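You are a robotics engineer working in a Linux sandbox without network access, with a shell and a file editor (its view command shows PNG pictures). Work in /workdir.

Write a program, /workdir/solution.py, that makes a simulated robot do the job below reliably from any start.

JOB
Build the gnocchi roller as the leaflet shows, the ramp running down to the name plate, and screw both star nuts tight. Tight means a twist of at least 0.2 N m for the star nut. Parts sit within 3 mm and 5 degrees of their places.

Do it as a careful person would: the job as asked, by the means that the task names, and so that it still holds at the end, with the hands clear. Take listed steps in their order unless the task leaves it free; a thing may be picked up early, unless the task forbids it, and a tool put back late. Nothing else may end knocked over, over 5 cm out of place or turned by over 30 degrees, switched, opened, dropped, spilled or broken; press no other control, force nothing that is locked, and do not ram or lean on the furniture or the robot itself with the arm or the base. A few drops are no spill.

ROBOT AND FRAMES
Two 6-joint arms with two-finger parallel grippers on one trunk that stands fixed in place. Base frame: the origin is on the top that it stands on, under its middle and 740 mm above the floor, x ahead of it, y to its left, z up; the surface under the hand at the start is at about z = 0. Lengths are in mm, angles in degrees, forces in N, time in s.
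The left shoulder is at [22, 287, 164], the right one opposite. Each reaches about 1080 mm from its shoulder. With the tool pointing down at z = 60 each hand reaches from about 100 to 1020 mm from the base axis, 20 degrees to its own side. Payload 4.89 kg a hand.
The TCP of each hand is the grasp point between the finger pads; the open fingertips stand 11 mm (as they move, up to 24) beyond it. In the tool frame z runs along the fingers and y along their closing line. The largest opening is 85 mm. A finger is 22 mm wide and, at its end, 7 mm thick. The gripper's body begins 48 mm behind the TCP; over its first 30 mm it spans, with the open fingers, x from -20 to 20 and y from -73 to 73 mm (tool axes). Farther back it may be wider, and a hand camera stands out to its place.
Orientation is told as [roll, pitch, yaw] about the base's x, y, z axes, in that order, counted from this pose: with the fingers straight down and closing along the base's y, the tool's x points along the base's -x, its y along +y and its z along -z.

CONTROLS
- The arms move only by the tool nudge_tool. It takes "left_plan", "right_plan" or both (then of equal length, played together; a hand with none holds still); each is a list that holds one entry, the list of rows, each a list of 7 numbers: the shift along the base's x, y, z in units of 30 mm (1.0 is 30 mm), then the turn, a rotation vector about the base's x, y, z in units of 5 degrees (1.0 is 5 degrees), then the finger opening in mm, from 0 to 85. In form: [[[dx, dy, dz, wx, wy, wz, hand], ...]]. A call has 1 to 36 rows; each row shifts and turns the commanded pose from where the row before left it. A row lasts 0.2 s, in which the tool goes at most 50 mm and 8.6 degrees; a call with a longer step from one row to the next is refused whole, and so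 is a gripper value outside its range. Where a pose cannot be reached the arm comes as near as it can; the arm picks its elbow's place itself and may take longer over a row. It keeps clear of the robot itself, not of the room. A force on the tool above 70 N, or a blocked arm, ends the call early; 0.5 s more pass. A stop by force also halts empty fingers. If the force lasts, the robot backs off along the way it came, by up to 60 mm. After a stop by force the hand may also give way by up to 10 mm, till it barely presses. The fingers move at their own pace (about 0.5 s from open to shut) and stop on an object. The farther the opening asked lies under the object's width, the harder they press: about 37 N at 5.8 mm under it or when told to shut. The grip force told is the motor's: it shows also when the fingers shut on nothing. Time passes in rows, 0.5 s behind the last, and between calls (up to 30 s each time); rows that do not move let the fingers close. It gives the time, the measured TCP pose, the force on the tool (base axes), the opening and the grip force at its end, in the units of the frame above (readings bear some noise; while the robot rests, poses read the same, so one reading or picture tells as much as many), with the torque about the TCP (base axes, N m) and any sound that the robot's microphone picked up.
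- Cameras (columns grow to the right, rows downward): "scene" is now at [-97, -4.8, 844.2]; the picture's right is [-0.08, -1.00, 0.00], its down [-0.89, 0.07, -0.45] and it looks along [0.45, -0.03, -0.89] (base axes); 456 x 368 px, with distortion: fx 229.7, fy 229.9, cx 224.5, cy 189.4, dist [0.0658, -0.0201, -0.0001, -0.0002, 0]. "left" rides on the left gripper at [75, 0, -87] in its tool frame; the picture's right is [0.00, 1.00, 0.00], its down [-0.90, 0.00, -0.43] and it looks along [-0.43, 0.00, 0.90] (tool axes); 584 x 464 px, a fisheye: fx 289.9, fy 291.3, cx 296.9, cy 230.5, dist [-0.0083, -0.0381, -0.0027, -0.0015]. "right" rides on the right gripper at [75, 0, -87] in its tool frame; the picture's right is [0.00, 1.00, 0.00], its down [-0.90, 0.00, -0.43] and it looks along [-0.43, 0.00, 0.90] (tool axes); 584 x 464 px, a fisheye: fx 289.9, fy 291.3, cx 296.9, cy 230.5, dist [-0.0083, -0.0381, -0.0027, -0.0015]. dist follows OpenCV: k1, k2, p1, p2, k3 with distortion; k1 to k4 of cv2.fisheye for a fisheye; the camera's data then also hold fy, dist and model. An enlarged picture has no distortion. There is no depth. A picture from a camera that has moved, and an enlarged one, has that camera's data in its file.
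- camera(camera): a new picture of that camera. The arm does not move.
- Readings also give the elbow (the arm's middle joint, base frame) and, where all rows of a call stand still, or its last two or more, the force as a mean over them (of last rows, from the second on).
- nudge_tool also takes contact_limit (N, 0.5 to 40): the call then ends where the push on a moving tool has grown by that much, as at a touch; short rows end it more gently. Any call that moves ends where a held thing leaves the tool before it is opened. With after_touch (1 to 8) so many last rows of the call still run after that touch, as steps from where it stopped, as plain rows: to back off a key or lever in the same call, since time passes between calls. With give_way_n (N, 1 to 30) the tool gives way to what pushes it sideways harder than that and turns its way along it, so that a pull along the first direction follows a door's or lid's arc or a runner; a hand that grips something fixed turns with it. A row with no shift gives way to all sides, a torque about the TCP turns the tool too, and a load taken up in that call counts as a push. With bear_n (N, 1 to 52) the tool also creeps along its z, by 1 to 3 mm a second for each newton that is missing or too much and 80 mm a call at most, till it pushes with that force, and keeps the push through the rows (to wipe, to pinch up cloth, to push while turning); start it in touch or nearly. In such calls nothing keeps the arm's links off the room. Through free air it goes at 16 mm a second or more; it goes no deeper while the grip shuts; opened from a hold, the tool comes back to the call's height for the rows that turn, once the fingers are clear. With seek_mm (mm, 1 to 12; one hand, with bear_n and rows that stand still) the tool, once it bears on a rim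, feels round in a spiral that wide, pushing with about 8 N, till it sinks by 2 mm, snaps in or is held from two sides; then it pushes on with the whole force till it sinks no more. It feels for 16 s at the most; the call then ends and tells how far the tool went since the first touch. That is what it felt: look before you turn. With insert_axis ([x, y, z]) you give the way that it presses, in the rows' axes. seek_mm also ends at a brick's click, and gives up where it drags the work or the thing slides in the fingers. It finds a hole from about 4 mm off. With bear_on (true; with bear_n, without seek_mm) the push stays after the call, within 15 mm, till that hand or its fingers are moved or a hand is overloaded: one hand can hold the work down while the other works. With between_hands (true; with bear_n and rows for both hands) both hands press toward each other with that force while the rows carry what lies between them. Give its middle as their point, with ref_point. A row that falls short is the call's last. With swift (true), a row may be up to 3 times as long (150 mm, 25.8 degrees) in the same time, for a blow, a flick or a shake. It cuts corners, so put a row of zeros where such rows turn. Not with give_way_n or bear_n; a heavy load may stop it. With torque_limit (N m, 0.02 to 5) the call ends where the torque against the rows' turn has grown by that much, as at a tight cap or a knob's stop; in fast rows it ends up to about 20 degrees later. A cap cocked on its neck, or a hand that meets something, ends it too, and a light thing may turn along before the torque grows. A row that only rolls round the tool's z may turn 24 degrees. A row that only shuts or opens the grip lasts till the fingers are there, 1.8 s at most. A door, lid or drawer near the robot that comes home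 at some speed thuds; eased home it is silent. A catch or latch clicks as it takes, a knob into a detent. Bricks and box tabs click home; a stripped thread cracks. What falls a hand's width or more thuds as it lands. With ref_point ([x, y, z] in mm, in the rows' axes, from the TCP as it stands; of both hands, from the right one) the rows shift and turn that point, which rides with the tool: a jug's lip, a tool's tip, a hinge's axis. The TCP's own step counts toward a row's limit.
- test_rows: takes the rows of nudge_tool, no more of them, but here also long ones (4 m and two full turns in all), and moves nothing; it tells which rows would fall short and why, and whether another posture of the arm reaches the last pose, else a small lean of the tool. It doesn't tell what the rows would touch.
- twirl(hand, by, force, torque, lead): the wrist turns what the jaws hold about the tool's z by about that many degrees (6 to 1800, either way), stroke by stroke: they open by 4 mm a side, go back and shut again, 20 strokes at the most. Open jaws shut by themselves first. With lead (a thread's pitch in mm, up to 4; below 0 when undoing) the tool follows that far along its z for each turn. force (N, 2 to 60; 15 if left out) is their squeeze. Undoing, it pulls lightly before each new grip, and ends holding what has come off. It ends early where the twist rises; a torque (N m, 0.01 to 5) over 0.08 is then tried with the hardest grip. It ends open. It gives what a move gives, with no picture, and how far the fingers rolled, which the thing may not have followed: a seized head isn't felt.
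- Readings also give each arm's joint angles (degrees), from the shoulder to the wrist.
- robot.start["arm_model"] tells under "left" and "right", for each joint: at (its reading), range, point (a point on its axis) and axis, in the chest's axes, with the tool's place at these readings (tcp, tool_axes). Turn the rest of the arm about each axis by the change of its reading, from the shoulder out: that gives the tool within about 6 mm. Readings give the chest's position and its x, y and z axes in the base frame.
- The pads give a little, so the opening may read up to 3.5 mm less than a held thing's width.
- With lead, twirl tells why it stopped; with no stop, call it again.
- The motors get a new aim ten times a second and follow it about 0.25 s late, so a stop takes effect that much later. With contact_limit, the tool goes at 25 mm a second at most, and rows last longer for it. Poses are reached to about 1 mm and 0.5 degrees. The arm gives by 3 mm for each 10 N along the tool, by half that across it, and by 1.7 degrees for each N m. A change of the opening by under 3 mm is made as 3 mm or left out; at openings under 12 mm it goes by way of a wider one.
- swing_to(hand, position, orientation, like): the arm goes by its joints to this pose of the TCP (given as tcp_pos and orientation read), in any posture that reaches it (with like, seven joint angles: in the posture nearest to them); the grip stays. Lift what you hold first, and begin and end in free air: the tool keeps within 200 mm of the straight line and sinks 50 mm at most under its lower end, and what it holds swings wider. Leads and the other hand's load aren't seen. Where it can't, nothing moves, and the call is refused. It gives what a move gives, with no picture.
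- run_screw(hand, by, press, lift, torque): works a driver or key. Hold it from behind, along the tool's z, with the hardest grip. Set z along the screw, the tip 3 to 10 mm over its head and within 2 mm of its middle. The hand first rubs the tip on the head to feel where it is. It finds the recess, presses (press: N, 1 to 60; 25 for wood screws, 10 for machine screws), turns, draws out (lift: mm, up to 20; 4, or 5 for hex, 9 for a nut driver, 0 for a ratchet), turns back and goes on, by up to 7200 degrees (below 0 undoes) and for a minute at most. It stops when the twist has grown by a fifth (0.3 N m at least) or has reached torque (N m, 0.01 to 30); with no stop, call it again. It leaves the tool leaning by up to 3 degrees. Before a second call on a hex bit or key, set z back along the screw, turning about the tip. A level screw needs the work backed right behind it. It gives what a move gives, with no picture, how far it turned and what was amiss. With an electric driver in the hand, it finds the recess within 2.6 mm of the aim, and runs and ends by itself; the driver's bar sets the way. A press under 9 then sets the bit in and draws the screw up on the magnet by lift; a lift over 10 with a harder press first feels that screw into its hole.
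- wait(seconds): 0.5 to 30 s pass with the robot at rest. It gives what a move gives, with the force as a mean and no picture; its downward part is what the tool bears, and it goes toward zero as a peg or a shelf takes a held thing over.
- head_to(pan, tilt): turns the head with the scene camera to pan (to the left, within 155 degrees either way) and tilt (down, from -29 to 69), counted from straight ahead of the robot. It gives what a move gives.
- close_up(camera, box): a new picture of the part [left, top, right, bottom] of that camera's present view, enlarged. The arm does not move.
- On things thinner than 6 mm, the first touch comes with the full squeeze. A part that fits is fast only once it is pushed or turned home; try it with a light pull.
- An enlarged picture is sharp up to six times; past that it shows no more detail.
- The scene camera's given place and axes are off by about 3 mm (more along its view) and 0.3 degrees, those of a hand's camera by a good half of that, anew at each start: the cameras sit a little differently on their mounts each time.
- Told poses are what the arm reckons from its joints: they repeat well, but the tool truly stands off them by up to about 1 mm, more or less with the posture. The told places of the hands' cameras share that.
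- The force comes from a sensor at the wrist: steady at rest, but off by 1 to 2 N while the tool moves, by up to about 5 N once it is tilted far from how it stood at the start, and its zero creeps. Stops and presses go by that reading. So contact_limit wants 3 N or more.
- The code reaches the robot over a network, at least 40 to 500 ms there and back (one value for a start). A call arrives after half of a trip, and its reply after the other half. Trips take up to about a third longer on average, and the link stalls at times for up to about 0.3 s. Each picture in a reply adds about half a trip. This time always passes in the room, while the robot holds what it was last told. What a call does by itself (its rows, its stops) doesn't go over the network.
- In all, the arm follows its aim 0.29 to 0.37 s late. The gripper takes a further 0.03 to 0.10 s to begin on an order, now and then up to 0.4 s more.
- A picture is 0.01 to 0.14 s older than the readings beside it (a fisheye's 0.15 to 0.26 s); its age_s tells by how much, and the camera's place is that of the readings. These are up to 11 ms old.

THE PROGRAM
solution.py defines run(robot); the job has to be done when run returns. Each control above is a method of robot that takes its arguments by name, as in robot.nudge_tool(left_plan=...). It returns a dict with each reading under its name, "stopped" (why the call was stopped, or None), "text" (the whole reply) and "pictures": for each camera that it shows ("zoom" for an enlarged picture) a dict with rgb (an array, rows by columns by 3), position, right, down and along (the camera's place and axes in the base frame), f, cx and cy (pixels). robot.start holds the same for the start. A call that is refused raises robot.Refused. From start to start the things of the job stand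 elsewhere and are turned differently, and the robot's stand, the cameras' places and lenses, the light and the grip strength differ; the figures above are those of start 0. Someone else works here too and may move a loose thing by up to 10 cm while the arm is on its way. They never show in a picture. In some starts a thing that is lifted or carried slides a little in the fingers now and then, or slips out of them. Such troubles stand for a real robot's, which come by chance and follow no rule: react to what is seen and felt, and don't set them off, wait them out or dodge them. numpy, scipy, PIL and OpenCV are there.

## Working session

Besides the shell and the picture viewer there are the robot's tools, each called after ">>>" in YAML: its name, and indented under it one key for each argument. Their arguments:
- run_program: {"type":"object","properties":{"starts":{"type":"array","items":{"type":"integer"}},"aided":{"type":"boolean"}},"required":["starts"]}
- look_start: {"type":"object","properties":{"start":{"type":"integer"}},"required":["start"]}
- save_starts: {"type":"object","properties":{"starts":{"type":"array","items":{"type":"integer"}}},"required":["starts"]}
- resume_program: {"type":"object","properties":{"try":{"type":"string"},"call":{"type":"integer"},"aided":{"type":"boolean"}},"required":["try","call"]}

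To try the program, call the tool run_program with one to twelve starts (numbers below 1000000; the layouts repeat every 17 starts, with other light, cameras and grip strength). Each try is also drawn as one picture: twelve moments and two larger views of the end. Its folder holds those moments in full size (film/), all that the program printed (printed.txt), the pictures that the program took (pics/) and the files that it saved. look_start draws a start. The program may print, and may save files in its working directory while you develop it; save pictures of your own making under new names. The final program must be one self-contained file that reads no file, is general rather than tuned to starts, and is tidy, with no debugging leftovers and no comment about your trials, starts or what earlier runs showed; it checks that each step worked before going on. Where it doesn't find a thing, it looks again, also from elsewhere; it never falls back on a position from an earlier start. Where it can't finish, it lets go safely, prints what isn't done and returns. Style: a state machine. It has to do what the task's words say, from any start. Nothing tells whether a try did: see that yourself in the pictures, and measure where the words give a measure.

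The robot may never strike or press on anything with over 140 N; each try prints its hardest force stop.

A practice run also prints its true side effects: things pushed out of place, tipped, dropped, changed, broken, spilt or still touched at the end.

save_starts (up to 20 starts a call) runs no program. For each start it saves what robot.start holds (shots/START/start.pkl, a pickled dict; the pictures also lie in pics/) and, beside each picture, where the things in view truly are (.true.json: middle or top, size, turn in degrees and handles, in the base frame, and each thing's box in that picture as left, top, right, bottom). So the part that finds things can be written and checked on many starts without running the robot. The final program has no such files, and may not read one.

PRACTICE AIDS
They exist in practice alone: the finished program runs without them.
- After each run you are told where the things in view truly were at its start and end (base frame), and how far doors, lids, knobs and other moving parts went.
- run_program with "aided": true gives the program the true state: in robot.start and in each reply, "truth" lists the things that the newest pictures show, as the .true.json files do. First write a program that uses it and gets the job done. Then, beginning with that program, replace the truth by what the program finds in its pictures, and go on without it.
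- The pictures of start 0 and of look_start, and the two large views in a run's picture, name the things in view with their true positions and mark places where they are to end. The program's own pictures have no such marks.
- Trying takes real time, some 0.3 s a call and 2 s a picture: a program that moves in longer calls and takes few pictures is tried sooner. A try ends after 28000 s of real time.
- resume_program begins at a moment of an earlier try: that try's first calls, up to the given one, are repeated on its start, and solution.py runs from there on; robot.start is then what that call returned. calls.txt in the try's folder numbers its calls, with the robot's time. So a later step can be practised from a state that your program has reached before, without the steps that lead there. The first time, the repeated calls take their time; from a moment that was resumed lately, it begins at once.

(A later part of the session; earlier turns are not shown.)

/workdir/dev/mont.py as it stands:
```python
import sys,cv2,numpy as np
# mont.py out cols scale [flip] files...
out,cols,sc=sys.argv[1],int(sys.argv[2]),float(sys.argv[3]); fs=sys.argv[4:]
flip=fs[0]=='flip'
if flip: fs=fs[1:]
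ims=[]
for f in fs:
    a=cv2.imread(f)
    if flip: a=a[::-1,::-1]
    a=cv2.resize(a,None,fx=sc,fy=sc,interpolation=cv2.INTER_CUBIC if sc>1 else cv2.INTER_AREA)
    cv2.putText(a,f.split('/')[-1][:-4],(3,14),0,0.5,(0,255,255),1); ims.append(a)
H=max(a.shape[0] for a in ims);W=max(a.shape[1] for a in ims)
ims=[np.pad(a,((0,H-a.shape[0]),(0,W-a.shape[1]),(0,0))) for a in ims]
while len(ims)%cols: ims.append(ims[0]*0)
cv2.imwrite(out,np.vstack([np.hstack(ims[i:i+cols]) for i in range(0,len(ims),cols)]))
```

```bash
cd /workdir && cat src/h_plan.py
```

```text
# ---------------------------------------------------------------- planning

STEEPEST = 64.0
HOVER, BACK_OFF = 70.0, 50.0
HEADROOM, ELBOW_ROOM = 27.0, 5.0

Place = collections.namedtuple("Place", "pose cost")
Plan = collections.namedtuple("Plan", "cost hand part grasp place opening release")
Fingers = collections.namedtuple("Fingers", "cost opening")
Drag = collections.namedtuple("Drag", "cost hand pose way")


class Purpose(enum.IntEnum):
    """What a part is picked up for. The value tells how often it has to be taken anew after that, at most."""
    MOUNT = 0    # to set it in its place
    STAND = 1    # to stand it so that it can be set in from there
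    LAY = 2      # to lay it where it can be stood up
    MOVE = 3     # to move it where it can be laid down


ASIDE = list(Purpose)[1:]
DETOURS = (0, 12, 15, 24)    # what each purpose costs before any move is counted
EASIEST = 3.5                # about the least that a move of a detour costs


def thinned(points, cell):
    return points[np.unique(points // cell, axis=0, return_index=True)[1]]


@functools.cache
def reach_of_fingers(width):
    """Points of the gripper as it opens round something of this width."""
    return thinned(np.concatenate([gripper_shape(round(min(width + spare, WIDEST))).points for spare in (0, 8)]), 9)


def finite(costs):
    """The indices of the finite costs; if there are none, of the first one."""
    return np.flatnonzero(np.isfinite(costs)) if np.isfinite(costs).any() else [0]


def around(pose):
    """Poses a little off this one, to all sides."""
    return [shift(*spot) @ pose for spot in circle(4, 4)]


def ball_gaps(points, centres, radii):
    return (np.linalg.norm(points[..., None, :] - centres, axis=-1) - radii).min(-1)


def turns_between(a, b):
    return np.degrees(np.arccos(np.clip(((a[..., :3, :3] * b[..., :3, :3]).sum((-1, -2)) - 1) / 2, -1, 1)))


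class Room:
    """All that a hand, its arm and the part that it handles have to keep clear of. Plans are made with the full
    margins and carried out with a share of them, so that they outlast a closer look."""

    def __init__(self, world, hand, part=None, share=0.4):
        self.hand, self.part, self.share = hand, part, share
        self.hulls, self.top = world.hulls(part), world.top(part)
        self.skyline = Relief(self.hulls, 28)
        self.points = np.concatenate([apply(thing.pose, thing.shape.points) for thing in world.standing(part)])
        other = next(other for other in hand.body.hands if other is not hand)
        _, _, centres, radii = other.arm.balls(other.pose[None])
        gripper = apply(other.pose, [[0, 0, -20], [0, 0, -70], [0, 0, -120], [50, 0, -100]])
        columns = [each.arm.root * [1, 1, share] for each in (hand, other) for share in (0.2, 0.6, 1)]
        centres, radii = np.r_[columns, centres[0], gripper], np.r_[[60] * 6, radii, [60] * 4]
        self.robot_balls = centres, radii
        other_arm = (centres[3:, None] + radii[3:, None, None] * BALL).reshape(-1, 3)
        rim = [] if world.leaflet.pose is None else [apply(world.leaflet.pose, LEAFLET.shape.edge_points)]
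        self.tree = cKDTree(self.points)
        self.coarse_tree = cKDTree(np.concatenate([thinned(self.points, 12), other_arm, *rim]))
        self.finger_cache = {}

    def arm_gaps(self, poses):
        """For each tool pose: how near the arm comes to anything (far below 0 if out of reach), and its roll."""
        leeway, roll, centres, radii = self.hand.arm.balls(poses)
        distances = self.coarse_tree.query(centres, distance_upper_bound=95)[0]
        return np.where(leeway > self.share, (np.minimum(distances, centres[..., 2]) - radii).min(1), -np.inf), roll

    def strain(self, poses):
        """How awkward it is for the arm to come to each tool pose and to leave it; infinite where it will not do."""
        lean = np.degrees(np.arccos(np.clip(-poses[..., 2, 2], -1, 1)))
        costs, upright = np.full(lean.shape, np.inf), lean < STEEPEST
        if upright.any():
            gaps, roll = self.arm_gaps(poses[upright])
            gaps = np.minimum(gaps, self.arm_gaps(backed(poses[upright], BACK_OFF))[0])
            costs[upright] = np.where(gaps > self.share * ELBOW_ROOM, (lean[upright] / 32) ** 2 + (roll / 150) ** 2
                                      + (np.maximum(0, 32 - gaps) / 10) ** 2, np.inf)
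        for pose in self.hand.shunned:
            near = np.linalg.norm(poses[..., :2, 3] - pose[:2, 3], axis=-1) < 130
            costs += 3 * near * np.exp(-(turns_between(poses, pose) / 25) ** 2)
        return costs

    def handling(self, places, options):
        """For each place and each grasp: how awkward it is to put the part there, or to take it from there."""
        poses = np.array([place.pose for place in places])[:, None] @ np.array([grasp.pose for grasp in options])
        floors = [[min(BOARD_TOP, apply(place.pose, self.part.shape.corners)[:, 2].min())] for place in places]
        clear = np.transpose([(poses[:, i, 2, :3] @ gripper_shape(round(grasp.width)).corners.T).min(1)
                              for i, grasp in enumerate(options)]) + poses[..., 2, 3] > floors
        costs = np.full(clear.shape, np.inf)
        costs[clear] = np.concatenate([self.strain(few) for few in np.array_split(poses[clear], len(places) // 8 + 1)])
        return costs + [[place.cost] for place in places]

    def prospects(self, options, places, goals):
        """For each place: the least cost of taking the part on from there to one of these goals."""
        costs = self.handling(goals, options).min(0) + [grasp.cost for grasp in options]
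        options, costs = [options[i] for i in finite(costs)], costs[finite(costs)]
        costs, ground = self.handling(places, options) + costs, Relief(self.hulls, 2)
        for j, i in np.argwhere(np.isfinite(costs)):
            points = apply(places[j].pose @ options[i].pose, reach_of_fingers(options[i].width))
            costs[j, i] += np.inf if np.any(points[:, 2] < ground.under(points)) else 0
        return costs.min(1)

    def gap(self, shape, poses, reach=10.0):
        """How near a shape comes to the table and the things at any of these poses."""
        points = np.concatenate([apply(pose, shape.points) for pose in poses])
        gap = min(points[:, 2].min(), self.hulls.distance(points, reach).min())
        if gap > 0:
            near = self.tree.query_ball_point(apply(poses[0], shape.middle), shape.radius + reach)
            if near:
                gap = min(gap, shape.hulls.distance(apply(inv(poses[0]), self.points[near]), reach).min())
        return gap

    def fingers(self, pose, grasp):
        """The best opening to come to a grasp with or to leave it with, and a cost for how tight that is."""
        width = grasp.width
        key = (width, *(pose[:3] * [10, 10, 10, 1]).round(1).ravel())
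        if key not in self.finger_cache:
            shut = self.gap(gripper_shape(round(width)), [lifted(pose, height) for height in (0, 15, 40, 80)])
            room, opening = shut, None
            for spare in (2.5, 4, 6, 9) * bool(shut > self.share):
                wider = min(round(width + 2 * spare), grasp.widest)
                gap = self.gap(gripper_shape(wider), [backed(pose, back) for back in (0, 12, 35, HOVER)])
                gap = min(gap, 0.35 * (wider - width))
                if opening is not None and gap <= room:
                    break
                room, opening = gap, wider
            room = min(room, shut)
            self.finger_cache[key] = Fingers(0.6 * max(0, 5 - room) if room > self.share else np.inf, opening)
        return self.finger_cache[key]

    def outline(self, hold):
        """Points of the gripper and of its load, in the tool frame."""
        points = gripper_shape(60).points[::4]
        return points if hold is None else np.r_[points, apply(hold, self.part.shape.points[::4])]

    def above(self, pose, hold=None, headroom=HEADROOM):
        """The tool pose, raised over all things. With a load, which may slip, only over those that are near."""
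        points = apply(pose, self.outline(hold))
        ground = self.top if hold is None else self.skyline.under(points)
        return lifted(pose, max(0.0, np.max(ground + headroom - points[:, 2])))

    def flight(self, start, end, hold, headroom):
        """Stops from above one tool pose to above another. A load goes no higher than it has to."""
        ends = [self.above(pose, hold, headroom) for pose in (start, end)]
        if hold is None:
            return ends
        poses = np.array([start, *self.hand.sweep([start, lifted(end, start[2, 3] - end[2, 3])], 25, 10)])
        poses[:, 2, 3] = 0
        heights = maximum_filter1d([self.above(pose, hold, headroom)[2, 3] for pose in poses], 3)
        heights[[0, -1]] = np.maximum(heights[[0, -1]], [pose[2, 3] for pose in ends])
        poses[:, 2, 3] = np.minimum(np.maximum.accumulate(heights), np.maximum.accumulate(heights[::-1])[::-1])
        return list(poses)

    def swept(self, stops, hold):
        """The tool poses on a way from stop to stop, and the points of the gripper and its load at each."""
        poses, outline = self.hand.sweep(stops, 25, 10), self.outline(hold)
        return poses, np.array([apply(pose, outline) for pose in poses])

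    def arm_clear(self, stops, hold, margin):
        """Whether on this way the arm keeps its distance from everything, and the hand from the robot."""
        poses, points = self.swept(stops, hold)
        gaps, roll = self.arm_gaps(poses)
        if gaps.min() < margin or np.abs(np.diff(roll, prepend=roll[0])).max() > 90:
            return False
        _, _, centres, radii = self.hand.arm.balls(poses)
        few, upper_arm = points[:, ::12], slice(0, len(radii) // 2)
        return min(ball_gaps(few, *self.robot_balls).min(),
                   ball_gaps(few, centres[:, None, upper_arm], radii[upper_arm]).min()) > 8

    def route(self, start, end, hold=None):
        """Stops on a way from one tool pose to another: up, across and down. None if there is no way."""
        first, last = self.arm_gaps(np.array([start, end]))[0]
        for margin, headroom in itertools.product((25.0, 10 * self.share), (HEADROOM, 60, 110, 170, 250)):
            stops = self.flight(start, end, hold, headroom)
            arm_margin = min(margin, max(first, -8) - 2, max(last, self.share * ELBOW_ROOM) - 2)
            if (self.arm_clear([start, *stops, end], hold, arm_margin)
                    and self.hulls.distance(self.swept(stops, hold)[1].reshape(-1, 3), margin).min() >= margin
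                    and self.gap(gripper_shape(40), backed(straight(end, stops[-1], 25, 10), 10)) > 0
                    and self.gap(gripper_shape(40), backed(straight(stops[0], start, 25, 10)[:-1], 10)) > -4):
                return [*stops, end]
        return None

    def way_back(self, end):
        """A way to a pose, if need be by going back along the hand's trail till a way opens."""
        trail = [self.hand.pose, *self.hand.trail[::-1]]
        for i in range(0, len(trail), 4):
            stops = self.route(trail[i], end)
            if stops:
                return trail[1:i + 1] + stops
        return trail[1:] + [end]

    def viewpoints(self, point, distance):
        """Tool poses from which the hand's camera sees a point past the fingers, the easiest first."""
        aim = inv(shift(*CAMERA_PLACE + distance * np.array([-0.2, 0, 1])))
        poses = np.array([shift(*point) @ rot_z(yaw) @ DOWNWARD @ aim for yaw in range(0, 360, 30)])
        costs = self.strain(poses) + turns_between(poses, self.hand.pose) / 180
        return [poses[i] for i in np.argsort(costs) if np.isfinite(costs[i])]

    def way_to(self, pose):
        """A way for the empty hand that the robot agrees with, or None."""
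        stops = self.route(self.hand.pose, pose)
        return stops if stops and self.hand.reaches(stops) else None

    def plan(self, options, places, holding=False):
        """The cheapest way to take the part with one of these grasps to one of these places, or None."""
        holds = np.array([grasp.pose for grasp in options])
        picks = self.part.pose @ holds
        costs = np.array([grasp.cost for grasp in options]) + (
            0 if holding else self.strain(picks) + turns_between(picks, self.hand.pose) / 300)
        usable = finite(costs)
        goals = np.array([place.pose for place in places])[:, None] @ holds[usable]
        totals = (costs[usable] + self.handling(places, [options[i] for i in usable])
                  + turns_between(goals, picks[usable]) / 300)
        queue = [(totals[j, i], 0, j, i) for j, i in np.argwhere(np.isfinite(totals))]
        heapq.heapify(queue)
        ways_in, misses = {}, 0
        while queue and misses < 12:
            cost, stage, j, i = heapq.heappop(queue)
            grasp, pick, goal = options[usable[i]], picks[usable[i]], goals[j, i]
            if stage < 2:
                cost += 0 if holding and stage == 0 else self.fingers((pick, goal)[stage], grasp).cost
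                if np.isfinite(cost) and ways_in.get(i, True) is not None:
                    heapq.heappush(queue, (cost, stage + 1, j, i))
                continue
            if i not in ways_in:
                stops = [] if holding else self.route(self.hand.pose, backed(pick, HOVER))
                ways_in[i] = stops if holding or stops and self.hand.reaches(stops + around(pick)) else None
            if ways_in[i] is not None:
                stops = self.route(pick, goal, inv(grasp.pose))
                if stops and self.hand.reaches(ways_in[i] + [pick] + stops):
                    return Plan(cost, self.hand, self.part, grasp, places[j].pose,
                                self.fingers(pick, grasp).opening, self.fingers(goal, grasp).opening)
                misses += 1
        return None

    def ease(self, pose):
        """About the least cost of taking the part from a pose."""
        options = self.part.kind.grasps
        picks = pose @ np.array([grasp.pose for grasp in options])
        costs = self.strain(picks)
        return min(costs[i] + self.fingers(picks[i], options[i]).cost for i in np.argsort(costs)[:12])

    def drag(self, places):
        """The cheapest way to slide the part to one of these places with the shut fingers on its top, or None."""
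        part, middle = self.part, self.part.middle
        skin = apply(part.pose, part.shape.skin_points[part.shape.skin_seen(apply(inv(part.pose), middle + 900 * UP))])
        spots = sorted(thinned(skin, 12), key=lambda spot: np.hypot(*(spot - middle)[:2]) - 2 * spot[2])[:3]
        tilts = [np.eye(4)] + [turn(lean * rot_z(way)[:3, 0]) for lean in (15, 30, 45) for way in range(0, 360, 30)]
        poses = np.array([backed(shift(*spot) @ tilt @ rot_z(roll) @ DOWNWARD, fingertip(0) + 5)
                          for spot in spots for tilt in tilts for roll in range(0, 360, 45)])
        strain = self.strain(poses)
        for place in sorted(places, key=lambda place: place.cost):
            way = (place.pose - part.pose)[:3, 3]
            costs = strain + self.strain(shift(*way) @ poses) + place.cost
            for i in sorted(finite(costs), key=costs.item)[:40] * bool(np.isfinite(costs).any()):
                sweep = straight(poses[i], shift(*way) @ poses[i], 10, 10)
                if self.gap(gripper_shape(0), sweep) > 3 and self.way_to(backed(poses[i], 20)):
                    return Drag(costs[i], self.hand, poses[i], way)
        return None


def final_places(world, step):
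    """The poses in which a step's part is right."""
    return [Place(world.base.pose @ step.place @ rot_x(spin) @ like, abs(spin) / 40)
            for spin in step.spins for like in step.kind.likenesses]


def sliding_places(world, part, rooms):
    """The places that a part can be slid to; they cost the less, the more easily it can be taken from there."""
    hulls, upright = world.hulls(part), world.hulls(part, *world.boards)
    points, places = apply(part.pose, part.shape.points[::3]), []
    least = min(hulls.distance(points).min(), 0) - 1.5
    for bearing in range(0, 360, 20):
        for length in range(10, 151, 10):
            way = length * rot_z(bearing)[:3, 0]
            if hulls.distance(points + way).min() < least or world.inland(part.middle + way) < min(
                    20, world.inland(part.middle)):
                break
            if length in (30, 60, 100, 150):
                pose = shift(*way) @ part.pose
                cost = min(30, *[room.ease(pose) for room in rooms]) - upright.distance(points + way, 60.0).min() / 15
                places.append(Place(pose, cost + length / 100 + 4 * part.has_lain(pose)))
    return places


def resting_places(world, part, rests):
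    """Free places on the boards or the table where a part can be put down in one of these ways. It keeps off the
    boards' holders; only the ramp's, which are mere holes, may be covered by a large part."""
    hulls, kind = world.hulls(part, *world.boards), part.kind
    boards = [board for board in world.boards if board.pose is not None]
    board_hulls, edge = sum((board.hulls for board in boards), Hulls()), min(kind.shape.radius, 45)
    spots = TABLE_MIDDLE + lattice(300, 500, 25)
    spots = list(spots[(world.inland(spots) > edge) & (board_hulls.distance(spots, 99.0) > kind.shape.radius + 10)])
    for board in boards:
        seats = np.array([seat[:2, 3] for held, seat in board.kind.seats if held is not RAMP or kind.shape.radius < 50])
        spots += [apply(board.pose, spot + BOARD_TOP * UP) for spot in lattice(110 - edge, 135 - edge, 20)
                  if np.linalg.norm(seats - spot[:2], axis=1).min() > 60]
    spots = np.array(spots).reshape(-1, 3)
    room = np.min([hulls.distance(spots + height * UP, 150.0) for height in (5, 25, 60)], axis=0) if len(spots) else 0
    costs = (np.linalg.norm(spots - TABLE_MIDDLE, axis=1) / 200 + np.linalg.norm(spots - part.middle, axis=1) / 500
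             + np.maximum(0, 300 - spots[:, 0]) / 50 + np.maximum(0, kind.shape.radius + 50 - room) / 15
             + (spots[:, 2] < 1))
    chosen = []
    for i in np.argsort(costs):
        if len(chosen) < 6 and all(np.linalg.norm(spots[i] - spots[j]) > 70 for j in chosen):
            chosen.append(i)
    rests = {tuple((rest @ like)[2, :3].round(2)): rest @ like for rest in rests for like in kind.likenesses}
    rests = sorted(rests.values(), key=lambda rest: -rest[2, :3] @ part.pose[2, :3])[:4]
    places = []
    for i, rest, yaw in itertools.product(chosen, rests, range(0, 360, 30)):
        pose = rot_z(yaw) @ rest
        pose = shift(*spots[i] - apply(pose, kind.shape.middle) * [1, 1, 0]) @ pose
        pose = lifted(pose, spots[i, 2] - apply(pose, kind.shape.points)[:, 2].min())
        if hulls.distance(apply(pose, kind.shape.points[::5])).min() > 8:
            places.append(Place(pose, costs[i] + 8 * part.has_lain(pose)))
    return places
```

```bash
cd /workdir && sed -n 1,330p src/i_job.py
```

```text
# ---------------------------------------------------------------- the job

SQUEEZE = 10.0
PITCH, TIGHT = 1.25, 0.3
PATIENCE = 15


class State(enum.Enum):
    """Each state is run by the method of Job that it names."""
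    START = "start"
    CALIBRATE = "calibrate"
    SURVEY = "survey"
    FIND = "find"
    CHOOSE = "choose"
    INSPECT = "inspect"
    MAKE_ROOM = "make_room"
    DRAG = "drag"
    APPROACH = "approach"
    GRASP = "grasp"
    CARRY = "carry"
    INSERT = "insert"
    SET_DOWN = "set_down"
    SCREW = "screw"
    RELEASE = "release"
    VERIFY = "verify"
    RECOVER = "recover"
    FINISH = "finish"
    GIVE_UP = "give_up"
    DONE = None


class Job:
    def __init__(self, robot):
        self.robot, self.body, self.world = robot, Body(robot), World()
        self.steps = list(STEPS)
        self.calibrated = False
        self.hand = None       # the hand that is at work; the other one is parked
        self.part = None       # the part that it deals with
        self.plan, self.purpose = None, Purpose.MOUNT
        self.seat = None       # the plan's place, as seen from the base
        self.hold = None       # the part's pose in the tool frame, while it is held
        self.gripped = None    # that pose as the grasp, or the last slide, left it
        self.tight = False
        self.setbacks = self.misses = 0

    def run(self):
        state = State.START
        while state is not State.DONE:
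            state = state if self.setbacks < PATIENCE else State.GIVE_UP
            try:
                state = getattr(self, state.value)()
            except (Setback, self.robot.Refused) as reason:
                print(f"Setback in {state.name}: {reason}")
                state, self.setbacks = State.RECOVER, self.setbacks + 1

    @property
    def step(self):
        return self.steps[0]

    # ---- getting about

    def room(self):
        return Room(self.world, self.hand, None if self.hold is None else self.part)

    def go(self, pose):
        stops = self.room().route(self.hand.pose, pose, self.hold)
        if stops is None:
            raise Setback("there is no clear way")
        self.hand.travel(stops)

    def go_to_see(self, point, distance, turned=0.0):
        """Takes the hand's camera over a point, the hand turned by at least so much. Tells whether it could."""
        room = self.room()
        for pose in room.viewpoints(point, distance):
            stops = between(pose, self.hand.pose)[1] >= turned and room.way_to(pose)
            if stops:
                self.hand.travel(stops)
                return True
        return False

    def park(self):
        if self.hand:
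            self.hand.travel(self.room().way_back(PARKS[self.hand.name]))
            self.hand.trail, self.hand = [], None

    def let_go(self, opening):
        """Opens the fingers and draws them back. Returns why they stopped early, or None."""
        hand, self.hold = self.hand, None
        hand.grip(opening)
        back = backed(hand.pose, BACK_OFF)
        return hand.feel(back, 12, step=5) if self.room().arm_gaps(back[None])[0][0] > 0 else None

    def use(self, hand):
        if hand is not self.hand:
            self.park()
            self.hand = hand

    def hands_for(self, point):
        """Both hands, the one that sees a point more easily first."""
        def strain(hand):
            room = Room(self.world, hand)
            return room.strain(np.array(room.viewpoints(point, 250) + [np.eye(4)])).min()
        return sorted(self.body.hands, key=lambda hand: strain(hand) + np.linalg.norm(hand.arm.root - point) / 300)

    def send_to_see(self, point, distance):
        for hand in self.hands_for(point):
            self.use(hand)
            if self.go_to_see(point, distance):
                return True
        return False

    # ---- looking

    def look_round(self, thing, seen):
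        """This sighting or, if it leaves doubt, a better one from a wider picture."""
        if seen.match < SURE:
            found = self.world.find(thing, self.hand.look(thing.corners, 200, tiles=2), ranks=3)
            return found if found.merit > max(SURE, seen.merit + 0.05) else seen
        return seen

    def expect(self, thing, view, least=FOUND):
        seen = self.look_round(thing, self.world.locate(thing, view))
        if seen.merit < least:
            if thing in self.world.parts:
                self.world.forget(thing)
            raise Setback(f"the {thing.kind.name} is not where it was")
        thing.put(seen.pose)

    def examine(self, margin):
        """Measures the part and what stands round it with the hand's camera."""
        world, part = self.world, self.part
        view = self.hand.look(part.corners, margin)
        for thing in world.standing(part, world.leaflet, world.mast):
            if thing.hulls.distance(part.corners, 80.0).min() < 60:
                seen = world.track(thing, view)
                if thing in world.parts and seen.seen > 0.6:
                    seen = world.locate(thing, view)
                if seen.edges > 0.55 and seen.seen > (0.1 if thing in world.boards else 0.4):
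                    thing.put(seen.pose)
        self.expect(part, view)

    def holding(self):
        return self.hold is not None and self.hand.gap > self.plan.grasp.width - 0.6 * SQUEEZE

    def slides(self, view):
        """Poses that the held part may have slid to: a little down, or wherever the picture hints at."""
        tool, pivot = self.hand.pose, apply(self.gripped, self.plan.grasp.point)
        shifts, sunk, hinted = lattice(17.5, 17.5, 2.5)[:, [0, 2, 1]] @ tool[:3, :3].T, [], []
        for angle in leans(48, 4):
            pose = tool @ shift(*pivot) @ rot_y(angle) @ shift(*-pivot) @ self.gripped
            merits = rate_shifts(self.part.shape, pose, shifts, view, Hulls(), 2.5)
            hinted.append((merits.max(), shift(*shifts[merits.argmax()]) @ pose))
            sunk += [lifted(pose, -depth) for depth in (3, 6, 9, 12) if abs(angle) <= 12]
        return sunk + [pose for _, pose in sorted(hinted, key=lambda hint: -hint[0])[:6]]

    def measure_hold(self, view):
        """Finds where the part sits in the fingers; it may have slid along them or turned between them."""
        tool, shape, alone = self.hand.pose, self.part.shape, Hulls()
        if not self.holding():
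            raise Setback("the part has left the fingers")
        seen, again = (fit(shape, tool @ hold, view, alone, [2, 1, 2, 1, 2, 1], tool)
                       for hold in (self.gripped, self.hold))
        seen = again if again.merit > seen.merit + 0.03 else seen

        def gain(other):
            return other.merit - seen.merit - 0.002 * min(sum(between(other.pose, seen.pose)), 20)

        slid = max((fit(shape, pose, view, alone, [4, 1, 4, 1, 4, 1], tool, FINE) for pose in self.slides(view)),
                   key=gain)
        if slid.merit > FOUND and gain(slid) > 0.03:
            seen, self.gripped = slid, inv(tool) @ slid.pose
        if seen.merit > 0.35:
            self.hold = inv(tool) @ seen.pose
        self.part.pose = tool @ self.hold

    def sight_seat(self):
        """Measures the held part and the base in one picture. Returns the tool pose that seats the part."""
        world, base = self.world, self.world.base
        view = self.hand.look(np.r_[base.corners, apply(self.hand.pose @ self.hold, self.part.shape.corners)])
        self.measure_hold(view)
        seen = self.look_round(base, world.track(base, view))
        if seen.match < FOUND:
            raise Setback("the base is not where it was")
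        base.put(seen.pose)
        place = base.pose @ self.seat
        if self.step.kind is PUSHER:
            expected = base.pose @ next(step.place for step in STEPS if step.kind is HOPPER)
            hopper = fit(HOPPER.shape, expected, view, self.part.hulls, [1, 1, 0.3, 0.2, 0.2, 1.5], reaches=FINE)
            place = hopper.pose @ inv(expected) @ place
        return place @ inv(self.hold)

    def sight_seated(self):
        """Measures the base, and the part as it sits at its place. Tells whether the picture showed it."""
        world, part = self.world, self.part
        view = self.hand.look(np.r_[world.base.corners, part.corners])
        seen = world.track(world.base, view)
        if seen.match > 0.6:
            world.base.put(seen.pose)
        place = world.base.pose @ self.step.place
        if part.kind is NUT:
            poses = [lifted(place, height) @ rot_z(spin) for height in np.arange(0, 12, 1.5) for spin in leans(30, 12)]
            seen = world.pick_out(part, view, poses, [0.7, 0.7, 2, 1, 1, 15])
        else:
            spin_slack = 1.5 if part.kind.axis is None else 8
            poses = [part.pose] + [place @ rot_x(spin) @ way for spin in self.step.spins for way in part.kind.doubles]
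            seen = world.pick_out(part, view, poses, [1.5, 1.5, 2, spin_slack, spin_slack, 1.5])
        if seen.merit > 0.58:
            part.put(seen.pose)
        return seen.merit > 0.58

    def offset(self, part):
        return part.kind.offset(part.pose, self.world.base.pose @ self.step.place)

    def on_rod(self, part):
        sideways, upward, angle = self.offset(part)
        return part.kind is NUT and sideways < 3 and upward < 10 and angle < 8

    def seated(self, part):
        if part.kind is NUT:
            return self.tight and self.on_rod(part)
        sideways, upward, angle = self.offset(part)
        return sideways < 3 and abs(upward) < 2.2 and angle < 3.5

    # ---- planning

    def candidates(self):
        """The loose parts that would do for the step; a nut that is on its rod already has no rival."""
        parts = [part for part in self.world.loose() if part.kind is self.step.kind]
        return [part for part in parts if self.on_rod(part)] or parts

    def lost(self):
        return self.world.leaflet.pose is None or self.world.base.pose is None or (
            self.calibrated and not self.candidates())

    def places(self, part, purpose):
        """Where a part may go for a purpose. A resting place costs the more, the harder it is to go on from there."""
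        if purpose is Purpose.MOUNT:
            step = next(step for step in self.steps if step.kind is part.kind)
            return [Place(part.pose, 0.0)] if self.on_rod(part) else final_places(self.world, step)
        places = resting_places(self.world, part, part.kind.ways_down(purpose))
        costs = np.array([place.cost + DETOURS[purpose] for place in places])
        for after in list(Purpose)[:purpose] * bool(places):
            goals = self.places(part, after)
            for room in [Room(self.world, hand, part, share=1.0) for hand in self.body.hands if goals]:
                costs = np.minimum(costs, room.prospects(part.kind.grasps_for(after), places, goals))
        return [Place(place.pose, cost) for place, cost in zip(places, costs)]

    def tasks(self):
        """The parts that may be picked up next, and what for. What lies in the way comes first; it is put aside
        unless it is all that does, and is the part that is needed."""
        parts, spare = self.candidates(), 8.0 * (self.setbacks < PATIENCE // 3)
        in_the_way = [part for part in self.world.in_the_way(self.step, spare) if not self.on_rod(part)]
        if len(in_the_way) > 1 or not set(in_the_way) <= set(parts):
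            return in_the_way, ASIDE
        return in_the_way or parts, list(Purpose)

    def best_plan(self, hands, parts, purposes):
        """The cheapest plan and its purpose. The more a part has been handled, the less a detour is worth."""
        best = None, None
        for purpose, part in itertools.product(purposes, parts):
            detour = DETOURS[purpose] * (1 + part.handled)
            if not best[0] or best[0].cost > detour + EASIEST * purpose:
                places = [place._replace(cost=place.cost + detour) for place in self.places(part, purpose)]
                for room in (Room(self.world, hand, part, share=1.0) for hand in hands):
                    plan = places and room.plan(part.kind.grasps_for(purpose), places)
                    if plan and (not best[0] or plan.cost < best[0].cost):
                        best = plan, purpose
        return best

    def plan_onward(self, purposes):
        """Plans anew for the part as it is held now; the last resort is to put it back. Tells whether it could."""
        self.part.pose = self.hand.pose @ self.hold
        grasp = self.plan.grasp._replace(pose=inv(self.hold))
        for purpose in purposes:
            places = self.places(self.part, purpose) + [Place(self.part.taken_from[-1], 30)] * (purpose is Purpose.MOVE)
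            plan = places and self.room().plan([grasp], places, holding=True)
            if plan:
                self.adopt(plan, purpose)
                return True
        return False

    def adopt(self, plan, purpose):
        self.use(plan.hand)
        self.plan, self.part, self.purpose = plan, plan.part, purpose
        self.seat = inv(self.world.base.pose) @ plan.place

    # ---- the states

    def start(self):
        """Lifts both hands out of the head's view and finds the base and the leaflet."""
        for hand in self.body.hands:
            hand.travel([PARKS[hand.name]])
            hand.trail.clear()
        self.body.face_table()
        view = self.body.survey()
        self.body.camera.balance(view)
        self.world.leaflet.pose = self.world.base.pose = None
        self.world.find_landmarks(view)
        return State.FIND if self.lost() else State.CALIBRATE

    def calibrate(self):
        """Sights the base from two sides with each hand, then with the head, to learn how the cameras sit."""
        base, others = self.world.base, self.world.hulls(self.world.base)
        for hand in self.body.hands:
            self.use(hand)
            sightings = []
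            for turned in (0, 115):
                if self.go_to_see(base.middle, 260, turned):
                    view = hand.look(base.corners, 25)
                    hand.camera.balance(view)
                    self.expect(base, view, SURE)
                    sightings.append((view, base.pose))
            correction, base.pose = calibrate(sightings, base.shape, levelled(base.pose), others,
                                              (1.2, 1.2, 2, 0.12, 0.12, 0.12), (5, 5, 0.3, 0.1, 0.1, 3))
            for view, _ in sightings:
                view.correct(correction)
                if between(correction, np.eye(4))[0] > 12 or judge(base.shape, base.pose, view, others).merit < SURE:
                    raise Setback("the views of the base do not agree")
            hand.camera.correction = correction
        self.park()
        view = self.body.survey()
        seen = self.world.locate(base, view)
        if seen.merit < FOUND or between(seen.pose, base.pose)[0] > 20:
            raise Setback("the head does not see the base where the hands did")
        self.body.camera.correction, _ = calibrate([(view, seen.pose)], base.shape, base.pose, others,
                                                   (3, 3, 4, 0.3, 0.3, 0.3), (0.4, 0.4, 0.3, 0.1, 0.1, 0.1))
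        view.correct(self.body.camera.correction)
        self.calibrated, self.world.leaflet.pose, self.setbacks = True, None, 0
```

```bash
cd /workdir && sed -n 331,600p src/i_job.py
```

```text
        self.world.take_stock(view)
        self.world.remember(view)
        return State.FIND if self.lost() else State.CHOOSE

    def survey(self):
        """Checks from above that all things stand where they did."""
        self.park()
        self.plan = None
        self.world.review(self.body.survey())
        return State.FIND if self.lost() else State.CHOOSE

    def find(self):
        """Looks over the table with the hands' cameras for what the head did not find."""
        for spot in TABLE_MIDDLE + sorted(lattice(200, 450, 200)[::2], key=np.linalg.norm):
            if self.send_to_see(spot, 430):
                view = self.hand.look(spot[None], 400, tiles=2)
                if self.calibrated:
                    self.world.take_stock(view, ranks=3)
                else:
                    self.world.find_landmarks(view)
                if not self.lost():
                    return State.CHOOSE if self.calibrated else State.CALIBRATE
        self.setbacks += PATIENCE // 3
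        raise Setback("something that is needed is nowhere to be seen")

    def choose(self):
        """Picks a part, a hand and a grasp. A part that lies badly is first put down in a better way."""
        plan, purpose = self.best_plan([self.hand] if self.hand else self.body.hands, *self.tasks())
        if plan and (not self.hand or plan.cost < (self.plan.cost + 3 if self.plan else 5)):
            self.adopt(plan, purpose)
            return State.APPROACH
        if self.hand:
            self.park()
            return State.CHOOSE
        return State.INSPECT

    def inspect(self):
        """Takes a closer look at a part that there seems to be no way to handle."""
        parts, self.setbacks = self.tasks()[0], self.setbacks + 2
        self.part, self.plan = parts[self.setbacks // 2 % len(parts)], None
        if self.setbacks >= PATIENCE or not self.send_to_see(self.part.middle, 270):
            raise Setback(f"there is no way to handle the {self.part.kind.name}")
        self.examine(60)
        self.park()
        return State.CHOOSE if self.best_plan(self.body.hands, *self.tasks())[0] else State.MAKE_ROOM

    def make_room(self):
        """Puts aside what lies against the part."""
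        plan, purpose = self.best_plan(self.body.hands, self.world.beside(self.part), ASIDE)
        if not plan:
            return State.DRAG
        self.adopt(plan, purpose)
        return State.APPROACH

    def drag(self):
        """Slides the part, under the shut fingers, to where there is more room to take it."""
        part = self.part
        rooms = [Room(self.world, hand, part, share=1.0) for hand in self.body.hands]
        places = sliding_places(self.world, part, rooms)
        drag = min(filter(None, [room.drag(places) for room in rooms]), key=lambda drag: drag.cost, default=None)
        if not drag:
            return State.INSPECT
        self.use(drag.hand)
        hand, hand.opening = self.hand, 0.0
        self.go(backed(drag.pose, 20))
        if not hand.feel(backed(drag.pose, -15), 4, step=1.5):
            raise Setback("the fingers did not meet the part")
        hand.follow(straight(hand.pose, shift(*drag.way) @ hand.pose, 4, 5)[1:], bear_n=8, contact_limit=25)
        hand.feel(backed(hand.pose, BACK_OFF), 12, step=5)
        part.taken_from.append(part.pose)
        part.pose = shift(*drag.way) @ part.pose
        return State.SURVEY

    def approach(self):
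        """Looks at the part from above the things, and again from close by."""
        hand, part, grasp = self.hand, self.part, self.plan.grasp
        hand.opening, planned = self.plan.opening, part.pose
        for high in (True, False):
            hover = backed(part.pose @ grasp.pose, HOVER)
            self.go(self.room().above(hover) if high else hover)
            self.examine(70 if high else 35)
            distance, angle = between(planned, part.pose)
            if distance > 15 or angle > 15:
                self.setbacks += 1
                return State.CHOOSE
        if self.seated(part):
            return State.VERIFY
        room, pick = Room(self.world, hand, part), part.pose @ grasp.pose
        fingers = room.fingers(pick, grasp)
        if not np.isfinite(fingers.cost) or not hand.reaches([pick]):
            self.setbacks += 1
            return State.CHOOSE
        hand.opening = fingers.opening
        return State.GRASP

    def grasp(self):
        hand, grasp = self.hand, self.plan.grasp
        pick = self.part.pose @ grasp.pose
        hand.move(backed(pick, HOVER - 10))
        hand.settle(backed(pick, 40), 0.5)
        stopped = hand.feel(pick, 8, step=4)
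        if stopped or between(hand.pose, pick)[0] > 3:
            raise Setback(f"the fingers did not get round the part: {stopped}")
        hand.grip(grasp.width - SQUEEZE)
        if abs(hand.gap - grasp.width) > 4:
            raise Setback(f"the fingers shut to {hand.gap:.0f} mm instead of {grasp.width:.0f}")
        hold = inv(hand.pose) @ self.part.pose
        self.hold = self.gripped = shift(y=-apply(hold, grasp.point)[1]) @ hold
        self.part.taken_from.append(self.part.pose)
        self.misses = 0
        return State.SCREW if self.on_rod(self.part) else State.CARRY

    def carry(self):
        """Lifts the part and takes it over its place."""
        hand = self.hand
        if hand.pose[2, 3] < self.room().above(hand.pose, self.hold)[2, 3] - 15:
            stopped = hand.feel(lifted(hand.pose, 22), 20, step=5)
            if stopped:
                raise Setback(stopped)
        self.go(self.room().above(self.plan.place @ inv(self.hold), self.hold))
        return State.INSERT if self.purpose is Purpose.MOUNT else State.SET_DOWN

    def line_up(self, sight, height):
        """Brings the part to this height over its place, by what sight() measures. Returns the tool's goal."""
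        hand = self.hand
        for _ in range(6):
            goal = sight()
            hover = lifted(goal, height)
            distance, angle = between(hand.pose, hover)
            if distance < 2.5 and angle < 1.5:
                return goal
            over = lifted(hover, max(0, hand.pose[2, 3] - hover[2, 3]))
            distance, angle = between(hand.pose, over)
            if distance > 15 or angle > 10:
                self.go(self.room().above(goal, self.hold))
                continue
            room = self.room()
            if not np.isfinite(room.fingers(goal, self.plan.grasp).cost + room.strain(goal[None])[0]):
                raise Setback("the hand would not fit at the place with the part held so")
            hand.settle(over, 0.7)
            stopped = hand.feel(hover, 10, step=5)
            if stopped:
                raise Setback(stopped)
        raise Setback("the part does not come to rest over its place")

    def insert(self):
        """Lowers the part into its place, by feel."""
        hand, kind = self.hand, self.part.kind
        goal = self.line_up(self.sight_seat, kind.entry + 10)
        hand.settle(lifted(goal, kind.entry + 3), 0.3)
        hand.feel(lifted(goal, -3), 8)
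        short = hand.pose[2, 3] - goal[2, 3]
        if not self.holding():
            raise Setback("the part has left the fingers")
        if kind is NUT and 2 < short < 9:
            return State.SCREW
        if kind is not NUT and (short < 2.5 or short < kind.entry / 3 and self.misses):
            return State.RELEASE
        raise Setback(f"the part stopped {short:.1f} mm above its place")

    def set_down(self):
        """Puts the part down, to take it anew."""
        def sight():
            self.measure_hold(self.hand.look(apply(self.hand.pose @ self.hold, self.part.shape.corners), 20))
            return self.plan.place @ inv(self.hold)

        goal = self.line_up(sight, 12)
        self.hand.feel(lifted(goal, -6), 4, step=1.5)
        if not self.holding():
            raise Setback("the part has left the fingers")
        if self.hand.pose[2, 3] > goal[2, 3] + 7 and not self.misses:
            raise Setback("something is in the way under the part")
        return State.RELEASE

    def screw(self):
        """Twirls the nut down its rod till the twist says that it is tight."""
        hand, nut = self.hand, self.part
        nut.pose, self.hold, self.tight = hand.pose @ self.hold, None, False
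        for _ in range(8):
            reply = self.body.call("twirl", hand=hand.name, by=1080, force=15, torque=TIGHT, lead=PITCH)
            hand.opening = hand.gap
            if not self.sight_seated() or not self.on_rod(nut):
                raise Setback("the nut is not on its rod")
            if "torque asked" in (reply["stopped"] or "") and self.offset(nut)[1] < 2.2:
                self.tight = True
                return State.RELEASE
            place = lifted(self.world.base.pose @ self.step.place, max(0, self.offset(nut)[1]))
            upright = aligning(hand.pose[:3, 2], -UP) @ shift(*-hand.pose[:3, 3]) @ hand.pose
            hand.settle(shift(*apply(place, self.plan.grasp.pose[2, 3] * UP)) @ upright, 0.7)
        raise Setback("the nut does not get tight")

    def release(self):
        hand = self.hand
        if self.hold is not None:
            self.part.pose = hand.pose @ self.hold
        fingers = Room(self.world, hand, self.part).fingers(hand.pose, self.plan.grasp)
        stopped = self.let_go(fingers.opening or self.plan.release)
        if stopped:
            raise Setback(stopped)
        return State.VERIFY

    def verify(self):
        """Checks that the part stands as it was put."""
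        part, self.plan = self.part, None
        if self.purpose is not Purpose.MOUNT:
            self.examine(40)
            self.setbacks += 1
            return State.CHOOSE
        for attempt in range(3):
            if attempt and not self.go_to_see(part.middle, 230, turned=55):
                break
            if self.sight_seated() and self.seated(part):
                print(f"The {self.step.name} is in place.")
                self.world.mount(part)
                self.steps.pop(0)
                self.setbacks, self.tight = 0, False
                for hand in self.body.hands:
                    hand.shunned.clear()
                return State.SURVEY if self.steps else State.FINISH
        self.examine(60)
        print(f"The {self.step.name} does not sit right.")
        self.setbacks += 1
        return State.CHOOSE

    def recover(self):
        """Goes on with the part if it is still held, and else draws the hand back for a new survey."""
        hand = self.hand
        if hand:
            hand.shunned.append(hand.pose)
        if self.holding():
            self.misses += 1
            hand.feel(self.room().above(hand.pose, self.hold), 25, step=5)
            if self.plan_onward(list(Purpose)[self.purpose is not Purpose.MOUNT or self.misses > 2:]):
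                return State.CARRY
            raise Setback("there is no place for the part that is held")
        dropped = self.hold is not None
        if dropped:
            self.part.pose, self.hold = hand.pose @ self.hold, None
        if hand and hand.pose[2, 3] < self.room().above(hand.pose, headroom=10)[2, 3]:
            self.let_go(max(self.plan.opening if self.plan else 0, hand.gap + 5))
        if dropped and self.purpose is Purpose.MOUNT and self.offset(self.part)[0] < 10:
            self.part.pose = self.world.base.pose @ self.seat
            return State.VERIFY
        return State.SURVEY if self.calibrated else State.START

    def finish(self):
        self.park()
        print("The gnocchi roller is built.")
        return State.DONE

    def give_up(self):
        """Puts down what is held, parks the hands and tells what is left."""
        print("Not done: " + ", ".join(step.name for step in self.steps))
        try:
            if self.holding():
                if self.plan_onward(ASIDE):
                    self.go(self.room().above(self.plan.place @ inv(self.hold), self.hold))
                self.hand.feel(lifted(self.hand.pose, -self.hand.pose[2, 3]), 5, step=4)
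            if self.hand:
                self.let_go(self.hand.gap + 14)
            self.park()
        except (Setback, self.robot.Refused) as reason:
            print(f"The hand could not be parked: {reason}")
        return State.DONE


def run(robot):
    Job(robot).run()
```

View /workdir/runs/031_start79/d001_seebase.jpg

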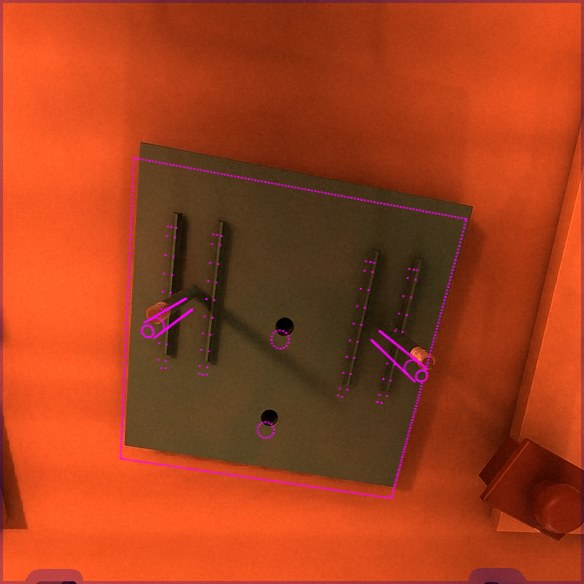

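```bash
cd /workdir && ls runs/031_start79/pics | head -40; rm -f view/a.png; python3 dev/mont.py view/a.png 4 0.6 $(ls runs/031_start79/pics/*.png | head -16); cat dev/log.py | head -120
```

```text
000_left.json
000_left.png
000_right.json
000_right.png
000_scene.json
000_scene.png
005_scene.json
005_scene.png
006_zoom.json
006_zoom.png
007_zoom.json
007_zoom.png
008_zoom.json
008_zoom.png
009_zoom.json
009_zoom.png
010_zoom.json
010_zoom.png
011_zoom.json
011_zoom.png
012_zoom.json
012_zoom.png
013_zoom.json
013_zoom.png
014_zoom.json
014_zoom.png
018_zoom.json
018_zoom.png
019_zoom.json
019_zoom.png
021_zoom.json
021_zoom.png
022_zoom.json
022_zoom.png
023_zoom.json
023_zoom.png
028_scene.json
028_scene.png
029_zoom.json
029_zoom.png


import traceback, time as _time, os
_L=open('log.txt','w',buffering=1); _J=[None]; _T=[0.0]; _N=[0]; _TRUTH={}
def log(*a): print(*a,file=_L)
def f1(v): return '['+' '.join('%.1f'%x for x in np.ravel(v))+']'
def ps(p): return 'None' if p is None else '%s tilt%.0f yaw%.0f'%(f1(p[:3,3]),angle_between(p[:3,2],UP),heading(p[:2,0]))
def shot(tag,view,items,others=Hulls()):
    _N[0]+=1; cv2.imwrite('d%03d_%s.jpg'%(_N[0],tag.replace(' ','')),draw(view,items,others),[1,88]); return 'd%03d'%_N[0]
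def wrapm(cls,name):
    def deco(f):
        old=getattr(cls,name); setattr(cls,name,lambda self,*a,**k: f(old,self,*a,**k))
    return deco
@wrapm(Body,'call')
def _(old,s,control,**k):
    r=old(s,control,**k); _T[0]=r['time']
    extra={a:b for a,b in r.items() if not a.startswith(('left_','right_','chest','head')) and a not in('text','truth','pictures','time','stopped') and 'joints allow' not in a and not a.startswith('stopped')}
    if r['stopped'] or extra:
        h=_J[0].hand
        log('    !',control,(r['stopped'] or '').replace('the force on the tool changed by as much as was asked','touch').replace('stopped in ','').split(';')[0][:90],extra or '',*((f1(h.pose[:3,3]),'F',f1(r[h.name+'_wrist_force']),'T',r[h.name+'_torque'],'gap',h.gap) if h else ()))
    return r
for _s in State:
    if _s.value:
        def _mk(s):
            @wrapm(Job,s.value)
            def _(old,j):
                _J[0]=j; log('%s t=%.0f cpu=%.0f wall=%s call~%d %s'%(s.name,_T[0],_time.process_time(),_time.strftime('%H:%M:%S'),_C[0],j.steps[0].name if j.steps else ''))
                pickle.dump(snapshot(j,s),open('snap%04d.pkl'%_C[0],'wb'))
                try: return old(j)
                except Setback as e: log('  SETBACK',e); raise
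                except Exception: log(traceback.format_exc()); raise
                finally:
                    if s.name=='CALIBRATE': log('  corr',*[f1(untwist(c.correction)*[1,1,1,10,10,10]) for c in(j.body.camera,*[h.camera for h in j.body.hands])],'base',ps(j.world.base.pose))
                    if s.name=='GRASP': log('  gap',j.hand.gap)
        _mk(_s)
_C=[0]; _M=[]; _S=[None]; _RESUME=None; _HOOK=None
class Counting:
    def __init__(s,robot,start): s.r,s.start,s.Refused=robot,start,robot.Refused
    def __getattr__(s,n):
        def call(**k):
            _C[0]+=1; return getattr(s.r,n)(**k)
        return call
def snapshot(j,state):
    w=j.world; p=j.plan; ix=lambda t: w.parts.index(t) if t in w.parts else None
    return dict(things=[(t.kind.name,t.pose,t.clarity) for t in(w.base,w.leaflet,*w.boards,*w.parts)],handled=[t.taken_from for t in w.parts],refuted=w.refuted,mounted=list(_M),steps=len(j.steps),
        cams=[(c.correction,c.table_tint) for c in(j.body.camera,*[h.camera for h in j.body.hands])],hands=[(h.pose,h.gap,h.opening) for h in j.body.hands],eye=j.body.eye,trails=[(h.trail,h.shunned) for h in j.body.hands],
        hand=j.hand and j.hand.name,part=ix(j.part),plan=p and (p.cost,p.hand.name,ix(p.part),tuple(p.grasp),p.place,p.opening,p.release),purpose=j.purpose.name,state=state.name,call=_C[0],start=_S[0],
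        plain={k:v for k,v in vars(j).items() if k not in('robot','body','world','steps','hand','part','plan','purpose','start')},hold=j.hold)
def restore(robot,s):
    st=dict(s['start']); st['pictures']={k:dict(p,rgb=np.zeros(p['rgb'],np.uint8)) for k,p in st['pictures'].items()}
    j=Job(Counting(robot,st)); w=j.world; KN={k.name:k for k in globals().values() if isinstance(k,Kind)}; _C[0]=s['call']; _S[0]=s['start']
    w.parts=[Thing(KN[n]) for n,p,c in s['things'][4:]]
    for t,(n,p,c) in zip((w.base,w.leaflet,*w.boards,*w.parts),s['things']): t.pose,t.clarity=p,c
    for t,h in zip(w.parts,s['handled']): t.taken_from=[np.eye(4)]*h if isinstance(h,int) else list(h)
    w.refuted=s.get('refuted',[])
    for n,p in s['mounted']: w.base.shape=w.base.shape.carrying(KN[n].shape,p); _M.append((n,p))
    j.steps=STEPS[len(STEPS)-s['steps']:]; H={h.name:h for h in j.body.hands}
    for c,(a,b) in zip((j.body.camera,*[h.camera for h in j.body.hands]),s['cams']): c.correction,c.table_tint=a,b
    for h,(a,b,c) in zip(j.body.hands,s['hands']): h.pose,h.gap,h.opening=a,b,c
    for h,t in zip(j.body.hands,s.get("trails",())): h.trail,h.shunned=t
    j.body.eye=s['eye']; j.hand=H.get(s['hand']); j.part=None if s['part'] is None else w.parts[s['part']]; j.purpose=Purpose[s['purpose']]; vars(j).update(s['plain'])
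    p=s['plan']
    if p: j.plan=Plan(p[0],H[p[1]],None if p[2] is None else w.parts[p[2]],Grasp(*(p[3]+(85.0,))[:6]),*p[4:])
    return j
def run(robot):
    if _RESUME:
        import base64,zlib
        s=pickle.loads(zlib.decompress(base64.b64decode(_RESUME))); j=restore(robot,s); first=[State[s['state']]]; real=j.start
        if _HOOK: first[0]=_HOOK(j) or first[0]
        j.start=lambda: first.pop() if first else real()
        return j.run()
    _S[0]={k:v for k,v in robot.start.items() if k!='pictures'}; _S[0]['pictures']={k:dict(p,rgb=p['rgb'].shape) for k,p in robot.start['pictures'].items()}
    Job(Counting(robot,robot.start)).run()
@wrapm(World,'mount')
def _(old,w,t):
    _M.append((t.kind.name,inv(w.base.pose)@t.pose)); old(w,t)
@wrapm(Job,'adopt')
def _(old,j,p,pu):
    old(j,p,pu); G=p.part.pose@p.grasp.pose; T=p.place@p.grasp.pose
    log('  plan',pu.name,p.hand.name,'c%.1f'%p.cost,'w',p.grasp.width,'open',p.opening,p.release,'lean %.0f>%.0f'%(angle_between(G[:3,2],-UP),angle_between(T[:3,2],-UP)),'from',ps(p.part.pose),'to',ps(p.place))
_V=[None]
@wrapm(Camera,'zoom')
def _(old,c,boxes):
    _V[0]=old(c,boxes); return _V[0]
def scene_shot(w,v,tag):
    n=shot(tag,v,[(t.shape,t.pose,'%s %.2f'%(t.kind.name,t.clarity)) for t in w.standing(w.mast)])
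    log('  ',n,'missing',[t.kind.name for t in(w.base,w.leaflet,*w.boards,*w.parts) if t.pose is None])
@wrapm(World,'take_stock')
def _(old,w,v,**k):
    old(w,v,**k); scene_shot(w,v,'stock')
@wrapm(World,'note')
def _(old,w,t,s):
    if s.pose is not None and(t.pose is None or t.kind.apart(t.pose,s.pose)>6): log('   note',t.kind.name,ps(s.pose),'m%.2f'%s.merit,'' if t.pose is None else 'moved %.0f'%t.kind.apart(t.pose,s.pose))
    old(w,t,s)
@wrapm(Job,'expect')
def _(old,j,t,v,*a):
    p=t.pose
    try: old(j,t,v,*a)
    finally:
        q=p if t.pose is None else t.pose; o=j.world.hulls(t); s=judge(t.shape,q,v,o)
        log('   see',shot('see'+t.kind.name[:5],v,[(t.shape,q)],o),t.kind.name,'d',f1(np.r_[(q-p)[:3,3],rotvec(q@inv(p))]),'m%.2f e%.2f c%.2f s%.2f'%(s.merit,s.edges,s.colour,s.seen))
@wrapm(Job,'measure_hold')
def _(old,j,v):
    h=j.hold; old(j,v); s=judge(j.part.shape,j.part.pose,v,Hulls()); m=j.part.shape.middle
    log('   hold',shot('hold',v,[(j.part.shape,j.part.pose)]),f1(np.r_[apply(j.hold,m)-apply(h,m),rotvec(j.hold@inv(h))]),'m%.2f e%.2f c%.2f s%.2f'%(s.merit,s.edges,s.colour,s.seen),'gap',j.hand.gap)
@wrapm(Job,'sight_seat')
def _(old,j):
    b=j.world.base; p=b.pose; g=old(j); o=j.world.hulls(b); s=judge(b.shape,b.pose,_V[0],o)
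    log('   base',shot('base',_V[0],[(b.shape,b.pose)],o),f1(untwist(inv(p)@b.pose)),'m%.2f s%.2f'%(s.merit,s.seen),'to go',f1(np.r_[(g-j.hand.pose)[:3,3],rotvec(g@inv(j.hand.pose))])); j._goal=g
    return g
@wrapm(Job,'sight_seated')
def _(old,j):
    b=j.world.base; p=b.pose; r=old(j); o=j.world.hulls(j.part); s=judge(j.part.shape,j.part.pose,_V[0],o)
    log('   seated',shot('seated',_V[0],[(j.part.shape,j.part.pose)],o),r,'off',f1(j.offset(j.part)),'m%.2f s%.2f'%(s.merit,s.seen),'base',f1(untwist(inv(p)@b.pose)))
    return r
@wrapm(Hand,'feel')
def _(old,h,target,force,**k):
    r=old(h,target,force,**k)
    if r: log('    feel short by',f1((h.pose-target)[:3,3]))
    return r
```

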